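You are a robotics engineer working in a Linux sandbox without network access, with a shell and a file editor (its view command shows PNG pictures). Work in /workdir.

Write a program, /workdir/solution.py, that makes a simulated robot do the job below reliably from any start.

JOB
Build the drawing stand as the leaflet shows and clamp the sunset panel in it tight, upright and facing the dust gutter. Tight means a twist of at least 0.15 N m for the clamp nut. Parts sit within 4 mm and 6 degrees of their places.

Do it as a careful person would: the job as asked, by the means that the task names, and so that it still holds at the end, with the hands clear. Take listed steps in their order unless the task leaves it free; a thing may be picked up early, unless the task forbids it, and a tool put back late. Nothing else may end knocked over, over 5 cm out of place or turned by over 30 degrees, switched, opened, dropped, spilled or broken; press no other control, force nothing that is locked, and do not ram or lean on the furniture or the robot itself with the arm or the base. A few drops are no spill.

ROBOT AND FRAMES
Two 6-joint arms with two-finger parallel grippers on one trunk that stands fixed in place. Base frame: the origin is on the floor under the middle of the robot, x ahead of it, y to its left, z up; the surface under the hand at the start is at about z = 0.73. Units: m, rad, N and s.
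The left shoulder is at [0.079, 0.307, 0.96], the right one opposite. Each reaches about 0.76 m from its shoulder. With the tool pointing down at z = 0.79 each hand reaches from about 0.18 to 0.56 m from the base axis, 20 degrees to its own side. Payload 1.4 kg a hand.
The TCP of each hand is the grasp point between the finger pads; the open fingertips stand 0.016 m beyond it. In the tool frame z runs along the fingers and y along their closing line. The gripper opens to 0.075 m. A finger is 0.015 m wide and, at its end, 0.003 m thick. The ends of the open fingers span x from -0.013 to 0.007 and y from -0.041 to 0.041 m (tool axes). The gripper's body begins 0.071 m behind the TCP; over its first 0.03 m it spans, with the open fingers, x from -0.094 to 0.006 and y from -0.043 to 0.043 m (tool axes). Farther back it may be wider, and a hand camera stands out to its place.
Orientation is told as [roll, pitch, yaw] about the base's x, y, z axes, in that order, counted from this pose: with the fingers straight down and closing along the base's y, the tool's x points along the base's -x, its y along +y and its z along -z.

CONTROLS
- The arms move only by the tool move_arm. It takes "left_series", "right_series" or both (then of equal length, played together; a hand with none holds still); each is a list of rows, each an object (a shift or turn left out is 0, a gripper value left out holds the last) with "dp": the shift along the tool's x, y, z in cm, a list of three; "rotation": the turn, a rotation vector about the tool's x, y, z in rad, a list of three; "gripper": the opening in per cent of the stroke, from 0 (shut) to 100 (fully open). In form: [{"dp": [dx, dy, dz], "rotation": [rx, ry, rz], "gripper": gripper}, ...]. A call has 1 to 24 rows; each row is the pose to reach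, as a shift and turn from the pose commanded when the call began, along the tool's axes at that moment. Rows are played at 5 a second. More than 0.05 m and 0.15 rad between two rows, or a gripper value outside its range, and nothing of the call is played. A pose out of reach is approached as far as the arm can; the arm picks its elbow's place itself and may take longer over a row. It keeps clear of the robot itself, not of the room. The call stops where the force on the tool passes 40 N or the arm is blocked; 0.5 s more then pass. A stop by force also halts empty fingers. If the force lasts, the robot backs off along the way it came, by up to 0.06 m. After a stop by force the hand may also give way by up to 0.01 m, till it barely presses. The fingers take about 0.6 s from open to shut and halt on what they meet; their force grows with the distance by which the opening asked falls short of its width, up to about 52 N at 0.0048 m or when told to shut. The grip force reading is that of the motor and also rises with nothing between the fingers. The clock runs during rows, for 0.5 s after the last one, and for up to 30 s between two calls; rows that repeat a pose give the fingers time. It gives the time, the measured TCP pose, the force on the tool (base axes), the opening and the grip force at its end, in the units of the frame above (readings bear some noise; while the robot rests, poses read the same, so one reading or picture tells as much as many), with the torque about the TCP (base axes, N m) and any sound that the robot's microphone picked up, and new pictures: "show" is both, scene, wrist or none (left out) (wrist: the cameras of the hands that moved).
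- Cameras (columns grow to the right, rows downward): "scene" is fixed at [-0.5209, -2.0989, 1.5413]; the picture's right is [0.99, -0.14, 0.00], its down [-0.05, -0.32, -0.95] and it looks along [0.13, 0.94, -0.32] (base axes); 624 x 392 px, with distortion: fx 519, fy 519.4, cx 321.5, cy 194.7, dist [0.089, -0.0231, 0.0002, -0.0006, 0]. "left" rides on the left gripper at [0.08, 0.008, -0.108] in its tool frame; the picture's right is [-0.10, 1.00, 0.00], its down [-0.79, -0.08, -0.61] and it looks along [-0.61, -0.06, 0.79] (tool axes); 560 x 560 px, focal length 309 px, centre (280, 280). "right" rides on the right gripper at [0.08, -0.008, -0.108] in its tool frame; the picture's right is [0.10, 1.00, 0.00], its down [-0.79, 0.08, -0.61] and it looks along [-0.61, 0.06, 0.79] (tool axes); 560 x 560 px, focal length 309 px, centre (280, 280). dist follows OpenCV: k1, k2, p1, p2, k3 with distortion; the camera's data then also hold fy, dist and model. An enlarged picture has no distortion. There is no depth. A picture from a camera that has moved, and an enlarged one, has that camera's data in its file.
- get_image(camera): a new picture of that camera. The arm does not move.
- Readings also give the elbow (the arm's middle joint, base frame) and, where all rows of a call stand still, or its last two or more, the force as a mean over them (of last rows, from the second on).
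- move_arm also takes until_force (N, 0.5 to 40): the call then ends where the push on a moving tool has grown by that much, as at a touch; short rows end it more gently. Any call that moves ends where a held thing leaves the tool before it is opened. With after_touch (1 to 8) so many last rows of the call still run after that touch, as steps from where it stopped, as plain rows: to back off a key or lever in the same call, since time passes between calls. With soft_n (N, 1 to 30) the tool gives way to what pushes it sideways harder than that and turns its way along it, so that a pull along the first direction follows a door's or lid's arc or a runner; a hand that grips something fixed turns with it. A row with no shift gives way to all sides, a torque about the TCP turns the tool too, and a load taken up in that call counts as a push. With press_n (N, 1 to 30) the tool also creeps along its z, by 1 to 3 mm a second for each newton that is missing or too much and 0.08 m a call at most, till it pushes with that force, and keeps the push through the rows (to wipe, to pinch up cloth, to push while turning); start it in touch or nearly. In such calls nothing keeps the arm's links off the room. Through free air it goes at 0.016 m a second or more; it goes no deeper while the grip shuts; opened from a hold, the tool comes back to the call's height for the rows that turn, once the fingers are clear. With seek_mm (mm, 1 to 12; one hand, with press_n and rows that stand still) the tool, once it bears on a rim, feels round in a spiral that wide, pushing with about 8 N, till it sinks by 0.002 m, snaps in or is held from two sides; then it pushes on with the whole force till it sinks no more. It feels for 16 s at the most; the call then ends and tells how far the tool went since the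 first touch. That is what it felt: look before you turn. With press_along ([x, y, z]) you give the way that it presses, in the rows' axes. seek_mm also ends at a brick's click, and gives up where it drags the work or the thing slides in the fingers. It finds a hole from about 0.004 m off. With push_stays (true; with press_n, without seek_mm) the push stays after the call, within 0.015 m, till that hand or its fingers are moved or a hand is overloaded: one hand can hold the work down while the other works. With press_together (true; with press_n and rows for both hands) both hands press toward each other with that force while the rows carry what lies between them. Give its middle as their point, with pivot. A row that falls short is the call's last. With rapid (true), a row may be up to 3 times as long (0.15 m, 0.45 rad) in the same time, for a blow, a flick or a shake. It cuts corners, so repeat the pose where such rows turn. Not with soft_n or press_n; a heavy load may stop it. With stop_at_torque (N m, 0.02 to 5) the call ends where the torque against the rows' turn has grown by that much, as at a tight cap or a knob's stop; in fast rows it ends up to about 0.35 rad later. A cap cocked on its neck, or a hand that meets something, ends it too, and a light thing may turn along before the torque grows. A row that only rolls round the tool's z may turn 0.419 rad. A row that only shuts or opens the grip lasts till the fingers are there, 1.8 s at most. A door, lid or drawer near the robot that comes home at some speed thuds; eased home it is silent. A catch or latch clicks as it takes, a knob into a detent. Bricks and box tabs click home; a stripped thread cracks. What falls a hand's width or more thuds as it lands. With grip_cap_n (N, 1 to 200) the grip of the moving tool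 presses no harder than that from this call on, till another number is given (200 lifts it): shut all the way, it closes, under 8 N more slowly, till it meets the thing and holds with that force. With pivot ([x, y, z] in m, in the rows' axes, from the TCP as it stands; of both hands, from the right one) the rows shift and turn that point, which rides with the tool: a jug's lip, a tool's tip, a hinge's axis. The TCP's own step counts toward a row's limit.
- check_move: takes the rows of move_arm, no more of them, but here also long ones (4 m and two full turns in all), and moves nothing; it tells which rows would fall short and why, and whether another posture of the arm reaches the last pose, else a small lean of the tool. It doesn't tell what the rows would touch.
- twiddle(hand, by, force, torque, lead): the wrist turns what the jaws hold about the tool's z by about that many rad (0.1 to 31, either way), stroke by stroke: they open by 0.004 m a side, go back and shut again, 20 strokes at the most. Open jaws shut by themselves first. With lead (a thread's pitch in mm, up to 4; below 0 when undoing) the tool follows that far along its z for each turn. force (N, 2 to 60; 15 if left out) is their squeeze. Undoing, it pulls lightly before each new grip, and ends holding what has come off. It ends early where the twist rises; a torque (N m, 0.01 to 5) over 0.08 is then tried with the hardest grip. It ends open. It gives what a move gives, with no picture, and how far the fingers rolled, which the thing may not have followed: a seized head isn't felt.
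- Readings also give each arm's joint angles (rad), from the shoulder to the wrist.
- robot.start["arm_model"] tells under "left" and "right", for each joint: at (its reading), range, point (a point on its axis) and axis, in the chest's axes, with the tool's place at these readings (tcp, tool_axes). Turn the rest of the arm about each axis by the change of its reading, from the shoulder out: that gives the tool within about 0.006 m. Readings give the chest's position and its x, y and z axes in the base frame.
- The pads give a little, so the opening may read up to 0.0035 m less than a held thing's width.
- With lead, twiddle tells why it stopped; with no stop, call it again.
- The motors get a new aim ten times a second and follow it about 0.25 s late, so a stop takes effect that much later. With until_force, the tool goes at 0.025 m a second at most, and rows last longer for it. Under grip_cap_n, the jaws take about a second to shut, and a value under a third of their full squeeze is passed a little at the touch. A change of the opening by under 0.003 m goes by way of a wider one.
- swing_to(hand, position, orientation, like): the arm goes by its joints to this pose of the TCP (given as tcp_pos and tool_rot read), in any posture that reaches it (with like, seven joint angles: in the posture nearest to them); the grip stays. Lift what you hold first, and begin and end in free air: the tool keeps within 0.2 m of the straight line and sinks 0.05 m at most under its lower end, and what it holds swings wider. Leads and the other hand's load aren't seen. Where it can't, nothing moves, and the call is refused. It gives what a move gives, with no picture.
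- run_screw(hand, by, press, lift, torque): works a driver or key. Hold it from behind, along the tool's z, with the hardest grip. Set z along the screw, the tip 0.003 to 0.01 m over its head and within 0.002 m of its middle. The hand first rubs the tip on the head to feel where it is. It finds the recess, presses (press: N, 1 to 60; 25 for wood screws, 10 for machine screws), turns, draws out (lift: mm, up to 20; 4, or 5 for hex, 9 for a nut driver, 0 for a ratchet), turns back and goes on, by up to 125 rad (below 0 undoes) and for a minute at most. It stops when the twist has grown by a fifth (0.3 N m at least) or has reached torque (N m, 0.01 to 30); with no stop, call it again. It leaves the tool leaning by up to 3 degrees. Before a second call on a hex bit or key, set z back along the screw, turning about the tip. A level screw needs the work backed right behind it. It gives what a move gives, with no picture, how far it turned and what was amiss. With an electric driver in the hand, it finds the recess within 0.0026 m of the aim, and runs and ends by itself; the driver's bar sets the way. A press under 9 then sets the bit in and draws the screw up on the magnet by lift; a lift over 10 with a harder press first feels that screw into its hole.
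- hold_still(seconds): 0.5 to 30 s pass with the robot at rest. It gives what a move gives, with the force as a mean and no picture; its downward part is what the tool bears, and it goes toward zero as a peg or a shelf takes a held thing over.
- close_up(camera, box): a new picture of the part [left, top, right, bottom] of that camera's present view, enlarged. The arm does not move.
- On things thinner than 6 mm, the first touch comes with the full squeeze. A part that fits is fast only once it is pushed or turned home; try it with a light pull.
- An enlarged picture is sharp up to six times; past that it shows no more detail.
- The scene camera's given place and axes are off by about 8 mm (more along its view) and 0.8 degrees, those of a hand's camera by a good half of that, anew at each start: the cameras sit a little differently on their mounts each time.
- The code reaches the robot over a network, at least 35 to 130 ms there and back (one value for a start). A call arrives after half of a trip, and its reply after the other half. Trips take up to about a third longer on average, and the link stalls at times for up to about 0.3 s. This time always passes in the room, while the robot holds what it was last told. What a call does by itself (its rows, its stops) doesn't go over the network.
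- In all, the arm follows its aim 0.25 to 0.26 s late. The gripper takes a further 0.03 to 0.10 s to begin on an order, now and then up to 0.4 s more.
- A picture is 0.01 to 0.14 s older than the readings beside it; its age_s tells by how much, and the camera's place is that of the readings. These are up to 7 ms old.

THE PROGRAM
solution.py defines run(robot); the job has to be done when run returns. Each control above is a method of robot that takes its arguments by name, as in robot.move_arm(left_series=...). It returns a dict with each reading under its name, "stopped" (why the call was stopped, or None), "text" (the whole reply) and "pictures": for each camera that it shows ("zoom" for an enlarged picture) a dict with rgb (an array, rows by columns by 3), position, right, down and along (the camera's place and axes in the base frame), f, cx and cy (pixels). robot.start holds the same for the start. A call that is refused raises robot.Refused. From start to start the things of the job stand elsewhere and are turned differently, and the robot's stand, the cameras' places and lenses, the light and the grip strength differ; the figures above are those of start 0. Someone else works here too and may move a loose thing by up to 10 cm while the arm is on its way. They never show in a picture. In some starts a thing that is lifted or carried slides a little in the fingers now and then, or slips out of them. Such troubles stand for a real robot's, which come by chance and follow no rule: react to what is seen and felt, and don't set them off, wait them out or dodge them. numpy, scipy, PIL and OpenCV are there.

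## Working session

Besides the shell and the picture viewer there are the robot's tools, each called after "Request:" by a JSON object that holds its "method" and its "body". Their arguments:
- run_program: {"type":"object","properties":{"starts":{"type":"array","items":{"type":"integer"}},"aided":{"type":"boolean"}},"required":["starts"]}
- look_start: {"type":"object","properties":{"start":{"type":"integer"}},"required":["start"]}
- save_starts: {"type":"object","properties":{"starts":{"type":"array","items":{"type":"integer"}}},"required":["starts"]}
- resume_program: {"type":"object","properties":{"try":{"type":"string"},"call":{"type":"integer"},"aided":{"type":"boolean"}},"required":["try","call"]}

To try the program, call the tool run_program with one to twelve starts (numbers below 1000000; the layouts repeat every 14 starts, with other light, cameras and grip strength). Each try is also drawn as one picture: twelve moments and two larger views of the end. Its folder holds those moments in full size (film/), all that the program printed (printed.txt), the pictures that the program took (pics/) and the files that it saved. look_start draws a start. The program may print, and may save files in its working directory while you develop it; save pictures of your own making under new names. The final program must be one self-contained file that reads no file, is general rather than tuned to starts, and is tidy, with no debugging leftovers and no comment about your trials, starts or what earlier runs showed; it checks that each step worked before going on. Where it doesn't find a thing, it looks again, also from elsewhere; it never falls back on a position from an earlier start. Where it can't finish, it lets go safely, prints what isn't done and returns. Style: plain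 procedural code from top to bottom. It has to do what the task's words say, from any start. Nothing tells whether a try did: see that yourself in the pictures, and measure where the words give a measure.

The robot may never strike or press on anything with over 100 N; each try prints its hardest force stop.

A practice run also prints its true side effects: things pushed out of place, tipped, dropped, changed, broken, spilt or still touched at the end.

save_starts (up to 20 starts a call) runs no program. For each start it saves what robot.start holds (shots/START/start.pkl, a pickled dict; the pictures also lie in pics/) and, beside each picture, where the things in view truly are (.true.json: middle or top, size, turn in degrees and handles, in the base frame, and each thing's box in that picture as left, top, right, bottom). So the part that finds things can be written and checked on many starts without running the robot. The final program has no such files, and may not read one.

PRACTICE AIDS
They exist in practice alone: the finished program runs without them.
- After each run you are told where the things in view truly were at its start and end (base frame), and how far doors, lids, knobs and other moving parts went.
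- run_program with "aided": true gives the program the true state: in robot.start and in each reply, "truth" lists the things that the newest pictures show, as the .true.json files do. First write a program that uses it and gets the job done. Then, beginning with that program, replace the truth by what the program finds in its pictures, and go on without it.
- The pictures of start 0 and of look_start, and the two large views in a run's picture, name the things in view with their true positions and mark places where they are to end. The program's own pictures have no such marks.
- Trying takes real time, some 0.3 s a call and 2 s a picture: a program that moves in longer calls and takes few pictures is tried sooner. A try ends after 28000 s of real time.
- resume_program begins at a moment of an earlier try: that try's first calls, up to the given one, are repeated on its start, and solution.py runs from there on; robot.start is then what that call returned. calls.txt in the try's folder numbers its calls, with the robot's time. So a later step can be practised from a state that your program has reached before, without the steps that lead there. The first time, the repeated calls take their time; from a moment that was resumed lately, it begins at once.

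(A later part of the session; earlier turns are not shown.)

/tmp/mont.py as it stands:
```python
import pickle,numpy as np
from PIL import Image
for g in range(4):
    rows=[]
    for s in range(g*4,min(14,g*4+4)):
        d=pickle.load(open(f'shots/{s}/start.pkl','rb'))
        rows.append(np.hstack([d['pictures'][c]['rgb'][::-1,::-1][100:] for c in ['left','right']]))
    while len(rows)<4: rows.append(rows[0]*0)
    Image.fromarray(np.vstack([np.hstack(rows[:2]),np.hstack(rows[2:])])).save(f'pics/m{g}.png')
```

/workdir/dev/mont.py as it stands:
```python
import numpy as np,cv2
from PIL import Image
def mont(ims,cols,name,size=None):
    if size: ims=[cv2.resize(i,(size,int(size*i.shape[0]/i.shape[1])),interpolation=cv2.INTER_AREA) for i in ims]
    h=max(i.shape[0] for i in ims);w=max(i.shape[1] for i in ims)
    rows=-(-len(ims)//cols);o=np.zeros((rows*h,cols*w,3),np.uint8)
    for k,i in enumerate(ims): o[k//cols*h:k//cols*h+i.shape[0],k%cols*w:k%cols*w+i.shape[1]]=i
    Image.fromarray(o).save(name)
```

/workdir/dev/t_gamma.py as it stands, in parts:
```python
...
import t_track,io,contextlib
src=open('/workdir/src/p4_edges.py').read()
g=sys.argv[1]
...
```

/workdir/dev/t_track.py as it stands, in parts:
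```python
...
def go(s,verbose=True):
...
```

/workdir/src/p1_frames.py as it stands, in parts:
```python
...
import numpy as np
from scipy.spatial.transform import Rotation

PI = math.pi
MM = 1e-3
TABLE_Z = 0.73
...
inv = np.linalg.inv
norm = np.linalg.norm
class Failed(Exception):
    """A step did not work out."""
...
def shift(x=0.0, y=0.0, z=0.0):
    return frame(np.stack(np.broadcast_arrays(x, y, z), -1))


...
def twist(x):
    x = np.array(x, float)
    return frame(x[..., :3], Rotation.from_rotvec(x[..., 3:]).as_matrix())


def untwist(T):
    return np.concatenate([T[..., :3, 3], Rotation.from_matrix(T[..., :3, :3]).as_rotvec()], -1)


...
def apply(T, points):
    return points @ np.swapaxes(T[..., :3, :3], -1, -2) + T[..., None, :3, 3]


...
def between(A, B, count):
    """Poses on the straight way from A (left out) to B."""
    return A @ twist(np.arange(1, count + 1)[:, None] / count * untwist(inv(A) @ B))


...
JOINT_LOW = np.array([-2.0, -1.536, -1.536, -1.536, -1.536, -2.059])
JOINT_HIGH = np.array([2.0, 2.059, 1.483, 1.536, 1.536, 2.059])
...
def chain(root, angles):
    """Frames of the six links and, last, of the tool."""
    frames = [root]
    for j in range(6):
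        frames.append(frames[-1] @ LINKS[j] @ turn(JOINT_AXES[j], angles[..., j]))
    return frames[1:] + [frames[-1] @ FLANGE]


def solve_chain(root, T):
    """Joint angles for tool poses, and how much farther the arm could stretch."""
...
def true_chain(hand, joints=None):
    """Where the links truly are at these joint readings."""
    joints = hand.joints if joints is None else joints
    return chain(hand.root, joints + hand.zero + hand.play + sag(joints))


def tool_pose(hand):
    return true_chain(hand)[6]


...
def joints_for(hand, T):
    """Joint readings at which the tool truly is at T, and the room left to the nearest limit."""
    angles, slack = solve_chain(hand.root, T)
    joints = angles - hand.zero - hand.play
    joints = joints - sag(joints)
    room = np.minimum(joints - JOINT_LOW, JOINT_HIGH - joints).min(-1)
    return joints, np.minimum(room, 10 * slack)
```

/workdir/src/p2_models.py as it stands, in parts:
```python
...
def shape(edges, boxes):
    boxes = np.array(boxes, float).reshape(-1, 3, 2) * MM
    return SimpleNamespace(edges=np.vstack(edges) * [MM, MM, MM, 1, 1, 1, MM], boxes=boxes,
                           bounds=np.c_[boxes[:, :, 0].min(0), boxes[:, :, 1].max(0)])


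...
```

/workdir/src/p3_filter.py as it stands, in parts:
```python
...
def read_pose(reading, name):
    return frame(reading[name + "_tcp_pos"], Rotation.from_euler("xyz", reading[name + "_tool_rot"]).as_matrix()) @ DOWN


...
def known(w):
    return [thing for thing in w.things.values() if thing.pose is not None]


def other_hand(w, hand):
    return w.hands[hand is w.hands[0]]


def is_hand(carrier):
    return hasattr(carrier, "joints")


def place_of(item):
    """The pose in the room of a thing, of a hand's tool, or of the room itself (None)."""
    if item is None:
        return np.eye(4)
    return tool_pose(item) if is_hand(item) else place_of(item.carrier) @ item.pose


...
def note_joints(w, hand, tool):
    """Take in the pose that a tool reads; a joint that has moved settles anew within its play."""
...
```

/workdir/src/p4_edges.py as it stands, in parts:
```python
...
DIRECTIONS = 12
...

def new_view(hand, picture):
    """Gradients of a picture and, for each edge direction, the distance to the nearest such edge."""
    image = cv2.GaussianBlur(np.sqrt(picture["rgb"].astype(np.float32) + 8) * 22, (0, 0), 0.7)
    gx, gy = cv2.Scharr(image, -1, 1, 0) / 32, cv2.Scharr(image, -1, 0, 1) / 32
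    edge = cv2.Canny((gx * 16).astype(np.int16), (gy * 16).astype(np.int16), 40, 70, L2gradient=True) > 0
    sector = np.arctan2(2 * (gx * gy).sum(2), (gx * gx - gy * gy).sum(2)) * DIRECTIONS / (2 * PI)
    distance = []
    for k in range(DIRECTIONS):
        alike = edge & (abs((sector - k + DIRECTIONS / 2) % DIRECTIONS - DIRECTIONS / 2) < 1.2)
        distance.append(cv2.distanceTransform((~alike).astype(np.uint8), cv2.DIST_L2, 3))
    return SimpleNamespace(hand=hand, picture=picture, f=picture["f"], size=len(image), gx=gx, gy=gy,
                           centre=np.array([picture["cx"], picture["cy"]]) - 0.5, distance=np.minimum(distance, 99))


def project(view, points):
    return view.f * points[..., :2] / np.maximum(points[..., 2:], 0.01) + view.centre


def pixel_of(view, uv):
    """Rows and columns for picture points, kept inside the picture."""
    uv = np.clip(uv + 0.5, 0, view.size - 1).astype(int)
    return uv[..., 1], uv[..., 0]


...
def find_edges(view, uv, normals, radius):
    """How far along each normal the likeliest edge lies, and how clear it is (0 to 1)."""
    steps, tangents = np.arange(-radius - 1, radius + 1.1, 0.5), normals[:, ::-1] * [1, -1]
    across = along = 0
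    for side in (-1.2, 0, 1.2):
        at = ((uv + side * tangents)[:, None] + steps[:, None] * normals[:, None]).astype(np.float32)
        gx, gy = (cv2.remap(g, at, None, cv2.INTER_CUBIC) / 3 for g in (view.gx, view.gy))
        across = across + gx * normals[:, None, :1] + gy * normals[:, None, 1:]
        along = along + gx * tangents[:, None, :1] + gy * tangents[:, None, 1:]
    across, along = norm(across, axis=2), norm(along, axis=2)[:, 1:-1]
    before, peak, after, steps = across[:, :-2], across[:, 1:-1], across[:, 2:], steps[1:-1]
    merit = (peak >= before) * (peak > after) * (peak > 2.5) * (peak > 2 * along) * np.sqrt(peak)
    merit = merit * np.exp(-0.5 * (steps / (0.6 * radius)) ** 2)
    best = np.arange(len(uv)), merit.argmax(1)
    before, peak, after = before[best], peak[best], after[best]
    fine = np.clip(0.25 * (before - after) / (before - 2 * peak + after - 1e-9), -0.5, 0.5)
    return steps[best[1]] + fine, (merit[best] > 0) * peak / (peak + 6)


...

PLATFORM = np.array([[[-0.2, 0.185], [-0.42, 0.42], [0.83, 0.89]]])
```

```bash
cd /workdir/src && python - <<'E'
s=open('p4_edges.py').read()
a=s.index('def new_view');b=s.index('def project')
s=s[:a]+'''def new_view(hand, picture):
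    """Gradients of a picture and, for each edge direction, the distance to the nearest such edge."""
    light = cv2.GaussianBlur((picture["rgb"].astype(np.float32) / 255) ** 2.2, (0, 0), 0.7)
    gx, gy = (cv2.Scharr(351 * (light + 0.004) ** 0.227, -1, k, 1 - k) / 2 for k in (1, 0))
    edge = cv2.Canny(gx.astype(np.int16), gy.astype(np.int16), 40, 70, L2gradient=True) > 0
    sector = np.arctan2(2 * (gx * gy).sum(2), (gx * gx - gy * gy).sum(2)) * DIRECTIONS / (2 * PI)
    distance = []
    for k in range(DIRECTIONS):
        alike = edge & (abs((sector - k + DIRECTIONS / 2) % DIRECTIONS - DIRECTIONS / 2) < 1.2)
        distance.append(cv2.distanceTransform((~alike).astype(np.uint8), cv2.DIST_L2, 3))
    return SimpleNamespace(hand=hand, picture=picture, f=picture["f"], size=len(light),
                           centre=np.array([picture["cx"], picture["cy"]]) - 0.5, distance=np.minimum(distance, 99),
                           gradients=[cv2.Scharr(light, -1, k, 1 - k) / 32 for k in (1, 0)],
                           gain=80 * (cv2.GaussianBlur(light, (0, 0), 1.5) + 0.004) ** -0.773)


'''+s[b:]
s=s.replace('''    across = along = 0
''','''    across, along, gain = 0, 0, view.gain[pixel_of(view, uv)][:, None] / 3
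''').replace("cv2.INTER_CUBIC) / 3 for g in (view.gx, view.gy))","cv2.INTER_CUBIC) * gain for g in view.gradients)")
s=s.replace('PLATFORM = np.array([[[-0.2, 0.185], [-0.42, 0.42], [0.83, 0.89]]])\n','')
open('p4_edges.py','w').write(s)
s=open('p1_frames.py').read()
s=s.replace("    room = np.minimum(joints - JOINT_LOW, JOINT_HIGH - joints).min(-1)\n","    room = np.minimum(np.minimum(joints, angles) - JOINT_LOW, JOINT_HIGH - np.maximum(joints, angles)).min(-1)\n")
open('p1_frames.py','w').write(s)
E
cd ../dev; python - <<'E'
import json,glob,pickle
for s in (4,):
    st,l=pickle.load(open(glob.glob('/workdir/runs/01[01]_start%d/log.pkl'%s)[0],'rb'))
    seen=set()
    for t in st['truth']+sum([r['truth'] for h,r,p in l],[]):
        k=(t['name'],tuple(t['centre']))
        if k not in seen: seen.add(k);print({a:b for a,b in t.items() if a!='box'})
E
cat ../runs/009_start2/solution.py | sed -n '/def run/,$p'
```

```text
{'name': 'stand base', 'centre': [0.354, 0.014, 0.76], 'size': [0.24, 0.13, 0.044], 'yaw': -39.0, 'tilt': 3, 'foot_top_z': [0.73, 0.79]}
{'name': 'stand post', 'centre': [0.417, -0.238, 0.748], 'size': [0.026, 0.018, 0.19], 'yaw': -178.0, 'tilt': 90, 'foot_top_z': [0.739, 0.757]}
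{'name': 'stand post', 'centre': [0.473, -0.236, 0.748], 'size': [0.026, 0.018, 0.19], 'yaw': -178.0, 'tilt': 90, 'foot_top_z': [0.739, 0.757]}
{'name': 'head rail', 'centre': [0.645, -0.397, 0.759], 'size': [0.19, 0.022, 0.047], 'yaw': -38.0, 'tilt': 4, 'foot_top_z': [0.73, 0.788]}
{'name': 'grooved ledge', 'centre': [0.352, 0.265, 0.75], 'size': [0.2, 0.036, 0.024], 'yaw': -50.0, 'tilt': 6, 'foot_top_z': [0.73, 0.769]}
{'name': 'dust gutter', 'centre': [0.474, 0.275, 0.749], 'size': [0.2, 0.034, 0.02], 'yaw': -88.0, 'tilt': 0, 'foot_top_z': [0.739, 0.759]}
{'name': 'sunset panel', 'centre': [0.607, -0.18, 0.829], 'size': [0.18, 0.006, 0.163], 'yaw': -88.0, 'tilt': 2, 'foot_top_z': [0.747, 0.91]}
{'name': 'panel clamp', 'centre': [0.552, 0.324, 0.75], 'size': [0.05, 0.053, 0.022], 'yaw': 161.0, 'tilt': 0, 'foot_top_z': [0.739, 0.761]}
{'name': 'clamp nut', 'centre': [0.621, -0.024, 0.746], 'size': [0.028, 0.028, 0.014], 'yaw': -118.0, 'tilt': 0, 'foot_top_z': [0.739, 0.753]}
{'name': 'slotted block', 'centre': [0.605, -0.18, 0.753], 'size': [0.14, 0.07, 0.028], 'yaw': -88.0, 'tilt': 0, 'foot_top_z': [0.739, 0.767]}
{'name': 'drawing board', 'centre': [0.621, 0.021, 0.734], 'size': [0.74, 0.49, 0.009], 'yaw': -88.0, 'tilt': 0, 'foot_top_z': [0.73, 0.739]}
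{'name': 'drawing stand leaflet', 'centre': [0.75, 0.146, 0.872], 'size': [0.42, 0.193, 0.265], 'yaw': -88.0, 'tilt': 0, 'foot_top_z': [0.739, 1.004]}
{'name': 'rammer', 'centre': [0.502, 0.483, 0.756], 'size': [0.022, 0.022, 0.044], 'yaw': -90.0, 'tilt': 0, 'foot_top_z': [0.734, 0.778]}
{'name': 'press nut', 'centre': [0.435, 0.5, 0.737], 'size': [0.031, 0.031, 0.014], 'yaw': -90.0, 'tilt': 0, 'foot_top_z': [0.73, 0.744]}
{'name': 'rammer', 'centre': [0.502, 0.535, 0.756], 'size': [0.022, 0.022, 0.044], 'yaw': -90.0, 'tilt': 0, 'foot_top_z': [0.734, 0.778]}
{'name': 'rammer', 'centre': [0.548, 0.509, 0.756], 'size': [0.022, 0.022, 0.044], 'yaw': -90.0, 'tilt': 0, 'foot_top_z': [0.734, 0.778]}
{'name': 'rammer holder', 'centre': [0.525, 0.535, 0.74], 'size': [0.14, 0.08, 0.02], 'yaw': -90.0, 'tilt': 0, 'foot_top_z': [0.73, 0.75]}
{'name': 'press nut', 'centre': [0.435, 0.57, 0.737], 'size': [0.031, 0.031, 0.014], 'yaw': -90.0, 'tilt': 0, 'foot_top_z': [0.73, 0.744]}
{'name': 'rammer', 'centre': [0.548, 0.561, 0.756], 'size': [0.022, 0.022, 0.044], 'yaw': -90.0, 'tilt': 0, 'foot_top_z': [0.734, 0.778]}
{'name': 'rammer', 'centre': [0.502, 0.587, 0.756], 'size': [0.022, 0.022, 0.044], 'yaw': -90.0, 'tilt': 0, 'foot_top_z': [0.734, 0.778]}
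def run(robot):
    np.set_printoptions(precision=2,suppress=True,linewidth=170)
    def swing(h,T):
        return robot.swing_to(hand=h,position=T[:3,3].tolist(),orientation=R2rpy(T[:3,:3]).tolist())
    swing('left',tr(.25,.4,.95)@DOWN)
    T=tr(.40,-.1,.875)@ry(-np.pi/3)@DOWN
    swing('right',T)
    print(robot.check_move(right_series=[row(inv(T)@tr(-.01-.003*k)@T) for k in range(24)])['text'][:700])
    T=tr(.31,-.1,.98)@ry(-np.pi/3)@DOWN
    swing('right',T)
    print(robot.check_move(right_series=[row(inv(T)@tr(0,0,-.01-.003*k)@T) for k in range(24)])['text'][:700])
    T=tr(.32,-.1,.87)@rz(1.57)@DOWN
    swing('right',T);rng=np.random.default_rng(0);T0=T
    for amp in [0,.002,.004,.008]:
        E=[];Q=[]
        for k in range(6):
            T2=tr(*rng.normal(0,.006,3))@T0;a=ik('right',T2)[0]
            rows=[T2]+([chain('right',a+s*amp*np.array([1,1,1,2,2,2]))[-1] for s in(1,-.8,.6,-.45,.3,-.15,0)] if amp else [])
            r=robot.move_arm(right_series=[row(inv(T)@X) for X in rows]);T=T2
            E.append((pose(r,'right')[:3,3]-T[:3,3])*1e3);Q.append((ik('right',pose(r,'right'))[0]-a)*1e3)
        print(amp,np.mean(E,0),np.std(E,0),np.mean(Q,0),np.std(Q,0))
    c=np.array([t for t in robot.start['truth'] if t['name']=='stand base'][0]['centre']);log=[]
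    h='right';cand=[]
    while len(cand)<1500:
        a=rng.uniform([-.4,-1,-1.3,-.5,-1.4,-2],[1.3,1.3,1.3,1.5,1.4,2]);F=chain(h,a);T=F[-1]
        C=T@tr(.08,0,-.108)@ry(-.3);d=(inv(C)@[*c,1])[:3]
        if T[2,3]<.86 or T[0,3]>.52 or T[0,3]<.22 or C[2,3]<.94 or F[4][2,3]<.98 or d[2]<.2 or np.hypot(d[0],d[1]*.6)>.22*d[2]: continue
        cand.append(a)
    A=np.array(cand)*[2,2,2,1,1,.6];pick=[0]
    for k in range(44): pick.append(int(np.argmax(np.linalg.norm(A[:,None]-A[pick],axis=2).min(1))))
    for i in pick:
        try: swing(h,tr(.3,-.2,1.0)@DOWN);swing(h,chain(h,cand[i])[-1])
        except robot.Refused as e: continue
        r=robot.hold_still(seconds=.5)
        log.append((h,r,robot.get_image(camera=h)['pictures'][h]))
    pickle.dump((robot.start,log),open('log.pkl','wb'))
```

```bash
cd /workdir/src && cat > p5_motion.py <<'E'
# ---------------------------------------------------------------- keeping clear

PLATFORM = np.array([[[-0.2, 0.185], [-0.42, 0.42], [0.83, 0.89]]])
TABLE = np.array([[[-1, 2], [-2, 2], [0, TABLE_Z]]])
# In the drawing board's frame: the leaflet that stands on it, and the other kit with its leaflet beside it.
NEIGHBOURS = np.array([[-340, 100, 278 + 24 * k, 480, 0, 80 + 66 * k] for k in range(4)]
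                      + [[-1200, -425, 20, 400, 0, 55], [-1200, -590, 0, 400, 0, 170], [-1200, -430, 260, 480, 0, 280]]
                      ).reshape(-1, 3, 2) * MM
# Balls (x, y, z, radius) that cover the links, by link.
ARM_BALLS = {1: np.array([[0, 0, z, 45] for z in (0, 70, 140, 210, 264)]) * MM,
             2: np.array([[x, 0, min(x, 60), 40] for x in (50, 100, 150, 200, 245)]) * MM,
             3: np.array([[37, 0, 30, 36], [74, 0, 0, 36], [74, 0, 60, 40]]) * MM,
             6: np.array([[-44, 0, z, 33] for z in (-100, -130, -160, -185)]
                         + [[x, y, -76, 17] for x in (-80, -56, -32, -8) for y in (-44, -15, 15, 44)]
                         + [[x, 0, -119, 15] for x in (0, 30, 60)] + [[87, y, -119, 19] for y in (-8, 8)]) * MM}
FREE_GAP = 0.015
ARMS_GAP = 0.015


def finger_balls(width):
    balls = []
    for z, back, thick in zip(FINGER_Z[:-1], FINGER_BACK, FINGER_THICK):
        for x, s in itertools.product(np.linspace(back + thick / 2, 7 - thick / 2, 3), (-1, 1)):
            balls.append([x, s * (width / MM + thick) / 2, min(z, 14.5), thick / 2])
    return np.array(balls) * MM


def thing_balls(thing):
    """Points all through a thing, as balls without size."""
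    axes = [np.linspace(low, high, int((high - low) / 0.03) + 2) for low, high in thing.shape.bounds]
    return np.array(list(itertools.product(*axes, [0.0])))


def moved_balls(T, balls):
    middles = apply(T, balls[:, :3])
    return np.concatenate([middles, np.broadcast_to(balls[:, 3:], middles.shape[:-1] + (1,))], -1)


def arm_balls(hand, joints, width, load=None):
    frames = true_chain(hand, joints)
    parts = [moved_balls(frames[link], balls) for link, balls in ARM_BALLS.items()]
    parts.append(moved_balls(frames[6], finger_balls(width)))
    if load:
        parts.append(moved_balls(frames[6] @ load.pose, thing_balls(load)))
    return np.concatenate(parts, -2)


def box_distance(points, boxes):
    beyond = abs(points[..., None, :] - boxes.mean(2)) - np.ptp(boxes, axis=2) / 2
    return (norm(np.maximum(beyond, 0), axis=-1) + np.minimum(beyond.max(-1), 0)).min(-1)


def gap_to(balls, solids):
    """The least distance of each set of balls from solids (poses with boxes); beyond 5 cm it is only a bound."""
    least = np.ones(balls.shape[:-2])
    for T, boxes in solids:
        points = (balls[..., :3] - T[:3, 3]) @ T[:3, :3]
        gap = box_distance(points, np.c_[boxes[:, :, 0].min(0), boxes[:, :, 1].max(0)][None]) - balls[..., 3]
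        near = gap < 0.05
        if len(boxes) > 1 and near.any():
            gap[near] = box_distance(points[near], boxes) - balls[..., 3][near]
        least = np.minimum(least, gap.min(-1))
    return least


def gap_between(balls, others):
    apart = norm(balls[..., :, None, :3] - others[..., None, :, :3], axis=-1)
    return (apart - balls[..., :, None, 3] - others[..., None, :, 3]).min((-1, -2))


def held_by(w, hand):
    return next((thing for thing in known(w) if thing.carrier is hand), None)


def solids(w, without=()):
    """All that stands still, but for the things with these names."""
    found = [(np.eye(4), PLATFORM), (np.eye(4), TABLE)]
    found += [(place_of(t), t.shape.boxes) for t in known(w) if not is_hand(t.carrier) and t.name not in without]
    if w.things["board"].pose is not None:
        found.append((place_of(w.things["board"]), NEIGHBOURS))
    return found


def clearance(w, hand, joints):
    """How far the arm, with what it holds, keeps from everything at each row of joint readings."""
    other = other_hand(w, hand)
    balls = arm_balls(hand, joints, hand.width, held_by(w, hand))
    others = arm_balls(other, other.joints, other.width, held_by(w, other))
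    return np.minimum(gap_to(balls, solids(w)), gap_between(balls, others) - ARMS_GAP)


JOINT_LEVER = np.array([0.45, 0.45, 0.4, 0.25, 0.2, 0.13])


def free_route(w, hand, goal):
    """Postures, from the present one to the goal, between which the joints can turn evenly without a touch."""
    ends = np.array([hand.joints, goal])
    end_gaps = clearance(w, hand, ends) - 0.002
    tools = true_chain(hand, ends)[6]
    raised = [shift(z=up) @ T @ shift(z=-back) for T in tools for up in (0, 0.05, 0.12, 0.2) for back in (0, 0.06, 0.12)]
    raised, room = joints_for(hand, np.array(raised))
    spare = ends[0] + w.random.random((90, 1)) * (ends[1] - ends[0]) + w.random.normal(size=(90, 6)) * 0.45
    spare = np.r_[raised[room > 0], np.clip(spare - [0, 0.3, 0.2, 0, 0, 0], JOINT_LOW + 0.15, JOINT_HIGH - 0.15)]
    nodes = np.r_[ends, spare[clearance(w, hand, spare) > FREE_GAP]]
    length = norm((nodes[:, None] - nodes) * JOINT_LEVER, axis=2)
    cost, passed = length + 0.05, set()
    for _ in range(300):
        before = dijkstra(cost, indices=1, return_predecessors=True)[1]
        if before[0] < 0:
            break
        route = [0]
        while route[-1] != 1:
            route.append(before[route[-1]])
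        for i, j in zip(route, route[1:]):
            if (i, j) in passed:
                continue
            way = np.linspace(nodes[i], nodes[j], int(length[i, j] / 0.015) + 3)
            from_ends = norm((way[:, None] - ends) * JOINT_LEVER, axis=2)
            if (clearance(w, hand, way) < np.minimum(FREE_GAP, (end_gaps + 0.1 * from_ends).min(1))).any():
                cost[i, j] = cost[j, i] = 0
                break
            passed.add((i, j))
        else:
            return nodes[route]
    raise Failed(f"the {hand.name} arm has no free way")


# ---------------------------------------------------------------- moving

STROKE = 0.075
SHAKE = np.outer([1, -0.8, 0.6, -0.45, 0.3, -0.15, 0], [1, 1, 1, 2, 2, 2]) * 0.0025


def take_reading(w, reading):
    w.reading = reading
    for hand in w.hands:
        note_joints(w, hand, read_pose(reading, hand.name))
        hand.width = reading[hand.name + "_grip_width"]


def aimed_joints(hand):
    return solve_chain(hand.shoulder, hand.aim)[0]


def aimed_pose(hand):
    """Where the tool would truly be if nothing held it back."""
    return true_chain(hand, aimed_joints(hand))[6]


def play(w, moves, opening=None, **options):
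    """Play rows of joint readings, given as (hand, rows) pairs of equal length. Tells why it stopped, or None."""
    for first in range(0, len(moves[0][1]), 24):
        series, aims = {}, {}
        for hand, rows in moves:
            aims[hand.name] = chain(hand.shoulder, np.array(rows[first:first + 24]))[6]
            grip = {} if opening is None else {"gripper": float(np.clip(100 * opening / STROKE, 0, 100))}
            series[hand.name + "_series"] = [{"dp": (100 * x[:3]).tolist(), "rotation": x[3:].tolist(), **grip}
                                             for x in untwist(inv(hand.aim) @ aims[hand.name])]
        take_reading(w, w.robot.move_arm(**series, **options))
        for hand, _ in moves:
            hand.aim = read_pose(w.reading, hand.name) if w.reading["stopped"] else aims[hand.name][-1]
        if w.reading["stopped"]:
            break
    return w.reading["stopped"]


def evenly(hand, postures, pace):
    """Rows through these postures, starting at the present aim, with the tool moving `pace` metres a row at most."""
    rows = [aimed_joints(hand)]
    for goal in postures:
        fine = chain(hand.shoulder, np.linspace(rows[-1], goal, 9))[6]
        steps = untwist(inv(fine[:-1]) @ fine[1:])
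        longest = 8 * max(norm(steps[:, :3], axis=1).max(), norm(steps[:, 3:], axis=1).max() / 3)
        rows += list(np.linspace(rows[-1], goal, int(longest / pace) + 2)[1:])
    return rows[1:]


def go_through(w, hand, postures, pace, exactly=False, opening=None):
    """Move through free air. To end exactly, a dying shake frees the joints from their friction."""
    rows = evenly(hand, postures, pace)
    stopped = play(w, [(hand, rows + list(rows[-1] + SHAKE if exactly else []))], opening)
    off = untwist(inv(hand.aim) @ read_pose(w.reading, hand.name))
    if exactly or norm(off[:3]) > 0.004 or norm(off[3:]) > 0.025:
        hand.aim = hand.aim @ twist(off * (0.6 if norm(off[:3]) < 0.002 else 1))
    if stopped or norm(off[:3]) > 0.02 or norm(off[3:]) > 0.1:
        raise Failed(f"the {hand.name} arm did not get there ({stopped or 'it fell short'})")


def travel(w, hand, joints, opening=None):
    """Go to a posture by a way that touches nothing."""
    if norm((joints - hand.joints) * JOINT_LEVER) > 0.003:
        go_through(w, hand, free_route(w, hand, joints)[1:], 0.03 if held_by(w, hand) else 0.043)
    if opening is not None and abs(opening - hand.width) > 0.002:
        set_grip(w, hand, opening)


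def postures_for(hand, poses):
    joints, room = joints_for(hand, np.array(poses))
    if room.min() < -0.02:
        raise Failed(f"a pose is out of the {hand.name} arm's reach")
    return joints


def straight(A, B):
    step = untwist(inv(A) @ B)
    return between(A, B, int(max(norm(step[:3]) / 0.02, norm(step[3:]) / 0.1)) + 1)


def glide(w, hand, T, pace=0.02, exactly=False, opening=None):
    """Take the tool straight to the pose T."""
    go_through(w, hand, postures_for(hand, straight(tool_pose(hand), T)), pace, exactly, opening)


def set_grip(w, hand, opening, **options):
    play(w, [(hand, [aimed_joints(hand)])], opening, **options)


def park(w, hand):
    travel(w, hand, np.array([0.35 * hand.side, -0.35, 0.2, 1.25, 0, 0]), STROKE)


E
sed -i 's/^from scipy.spatial.transform import Rotation/from scipy.sparse.csgraph import dijkstra\nfrom scipy.spatial.transform import Rotation/' p1_frames.py
cd ../dev && cat > t_col.py <<'E'
from common import *
import t_track,io,contextlib
out={}
for s in map(int,sys.argv[1:]):
    b=io.StringIO()
    with contextlib.redirect_stdout(b): w,ims=t_track.go(s)
    w.robot=None;w.reading=None
    pickle.dump(w,open('/workdir/tmp/w%d.pkl'%s,'wb'))
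    t=b.getvalue();print(s,t.count('!'),'\n'.join(l for l in t.split('\n') if l[:4] in('left','righ')))
E
export OMP_NUM_THREADS=1; python t_col.py 0 1 2 3 4 5 6 > ../tmp/o1 & python t_col.py 7 8 9 10 11 12 13; wait; cat ../tmp/o1
```

```text
7 7 left [-10.52   1.55   4.45   2.15 -20.63   0.02] [  0.09  23.   -13.1  -32.44  -1.41  16.75] [-1.16 -3.29 -0.05 -4.38 -2.72 -0.34]
right [  5.66  -1.29   2.61  -2.13 -13.08   0.13] [ 6.69 11.5  -6.11 27.97 -8.57 -1.47] [ 1.13  0.07 -1.9   4.23  0.31 -5.3 ]
8 3 left [ 7.37  0.04  0.61 -4.18 -5.18  0.04] [  2.79   0.31  -1.37  32.92   7.58 -17.62] [-0.24 -1.53 -6.56  5.91  3.2  -0.31]
right [ -2.35  -1.07   3.22   2.16 -16.79   0.1 ] [  3.34  17.23  -8.1   -6.71 -12.81  21.01] [ 1.42  6.36 -5.09 -7.64  2.99  2.89]
9 5 left [-11.03   0.32   2.45   0.17 -11.81  -0.01] [ -1.39   5.45  -3.68 -46.17  -2.81  39.05] [-1.72  2.49 -8.28 -6.24 -0.36 -1.34]
right [  8.79  -1.34   3.12  -0.98 -11.81  -0.04] [-1.08 13.11 -0.3  33.15 -2.14 31.39] [ 1.92  0.58 -9.57 -1.01 -3.6   7.74]
10 7 left [  0.88   0.4    0.99   2.77 -13.57  -0.09] [ -4.42   7.29  -3.89   7.59  23.62 -24.89] [ 4.35 -1.43 -3.34  1.41  3.47  0.81]
right [-20.88   0.46   6.67  -3.24 -11.28  -0.13] [ -3.29  25.99 -20.64 -64.27 -11.44  65.67] [-0.15  1.49 -0.15 -2.6  -2.32  6.49]
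11 1 left [ 12.81   4.77   1.7   -4.9  -15.61  -0.43] [-16.2   12.73   2.84  33.49   6.79  60.16] [-2.92  0.26  4.92 -1.76  2.03 -3.58]
right [ -3.18  -0.34   3.96  -2.44 -15.19  -0.25] [ -7.92  17.89 -10.84  -9.1   24.98 -27.21] [-2.3  -1.98  2.07  2.48 -3.92  4.03]
12 6 left [ -2.3    1.6    1.5    1.56 -16.17   0.18] [  5.18   4.16   9.34 -19.95 -25.25  66.32] [ 0.69 -3.52  0.68 -1.09  8.69  7.8 ]
right [  9.75  -2.21   0.16   2.44 -20.8   -0.29] [-10.87  14.24   5.28  40.71  19.13  65.15] [-2.16  2.19  0.55  5.73  3.75  1.37]
13 7 left [12.6   0.7   1.67 -3.15 -8.82 -0.15] [-4.42  1.53  6.05 42.44 19.21  0.38] [ 3.81  3.22 -6.62 -2.8   3.54 -4.56]
right [ 9.45  1.14  2.65  0.19 -7.12 -0.11] [ -4.42  12.67 -11.97  53.48  -5.    18.81] [-1.12 -1.81 -8.37  5.87  3.86  4.36]
0 3 left [ -8.07   1.66   1.02   0.4  -17.25  -0.03] [ -1.7   11.42  -7.42 -30.06   2.52  20.99] [-2.19 -0.86  0.64 -1.05  3.1   3.57]
right [ -3.71  -1.02   2.92  -0.93 -12.16   0.01] [ 1.01 11.42 -7.99 -8.13 -2.11 13.7 ] [-0.44  0.31 -6.   -1.23  4.09 -3.02]
1 5 left [-10.    -3.53   1.54  -2.24  -4.75  -0.23] [ -6.95   4.82 -22.64 -29.5   35.43  36.01] [ 1.73 -7.83  0.34 -1.81  0.3  -3.74]
right [-13.22  -3.67   3.75  -2.43  -9.25   0.04] [  4.1   13.32 -17.09 -44.26  -5.11  61.23] [ 3.2   1.99  3.56 -7.36  0.7  -6.3 ]
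2 2 left [ -8.68   1.61   0.08  -4.55 -19.52  -0.4 ] [-13.13  11.15  -5.86 -35.4   38.72  -8.47] [-1.82  0.58  3.92  0.46 -0.9  -2.42]
right [ 21.13  -1.35   2.55   4.72 -17.33  -0.15] [-6.91 21.94  4.48 85.01 15.62 10.94] [ 5.85  2.41  5.48 -4.81 -3.74 -3.11]
3 5 left [  5.51   2.09   1.59   0.02 -10.48   0.09] [  3.04   9.34 -14.3   31.43 -15.7  -14.05] [ -0.42  -1.37   1.08  -3.37  -2.36 -14.52]
right [-3.25 -1.3   3.53 -1.   -6.4   0.16] [  5.82   4.31  -8.37 -17.15  -7.57 -25.19] [ 0.37 -2.73 -2.85 -8.07 -0.97 -6.89]
4 5 left [  6.79   1.36  -1.13  -3.27 -13.6   -0.12] [ -3.78   7.58  -3.88  33.14  20.41 -27.83] [-2.74 -1.13  4.9   2.88 -3.05  9.62]
right [-2.91  0.24  5.1   0.14 -9.14  0.37] [ 13.9   15.36 -11.21  -1.76 -39.32  18.92] [ 0.19 -1.72 -6.5  -1.5   2.85  6.33]
5 4 left [  8.07   3.22   0.24   3.86 -11.22   0.2 ] [  6.01   5.04  -1.73  34.19 -18.58 -14.21] [ 1.4  -2.38 -2.11  0.65  3.08  6.27]
right [ 0.77  0.73  2.64  2.46 -8.86  0.25] [  8.18  13.13 -13.19  12.73 -35.83  40.82] [ 0.15 -0.64 -2.82 -2.82  1.48  2.96]
6 7 left [ 12.38  -0.24   1.19   3.08 -14.69   0.28] [ 10.34   9.89  -6.67  66.16  -5.33 -17.7 ] [ 1.65 -3.61  4.09  4.19  2.45 -2.45]
right [ 5.1  -2.13  5.77  0.7  -8.19 -0.25] [ -9.48   8.51   5.45  12.7   35.71 -51.5 ] [ 1.46 -1.17  7.96 11.28 -1.49  7.08]
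```

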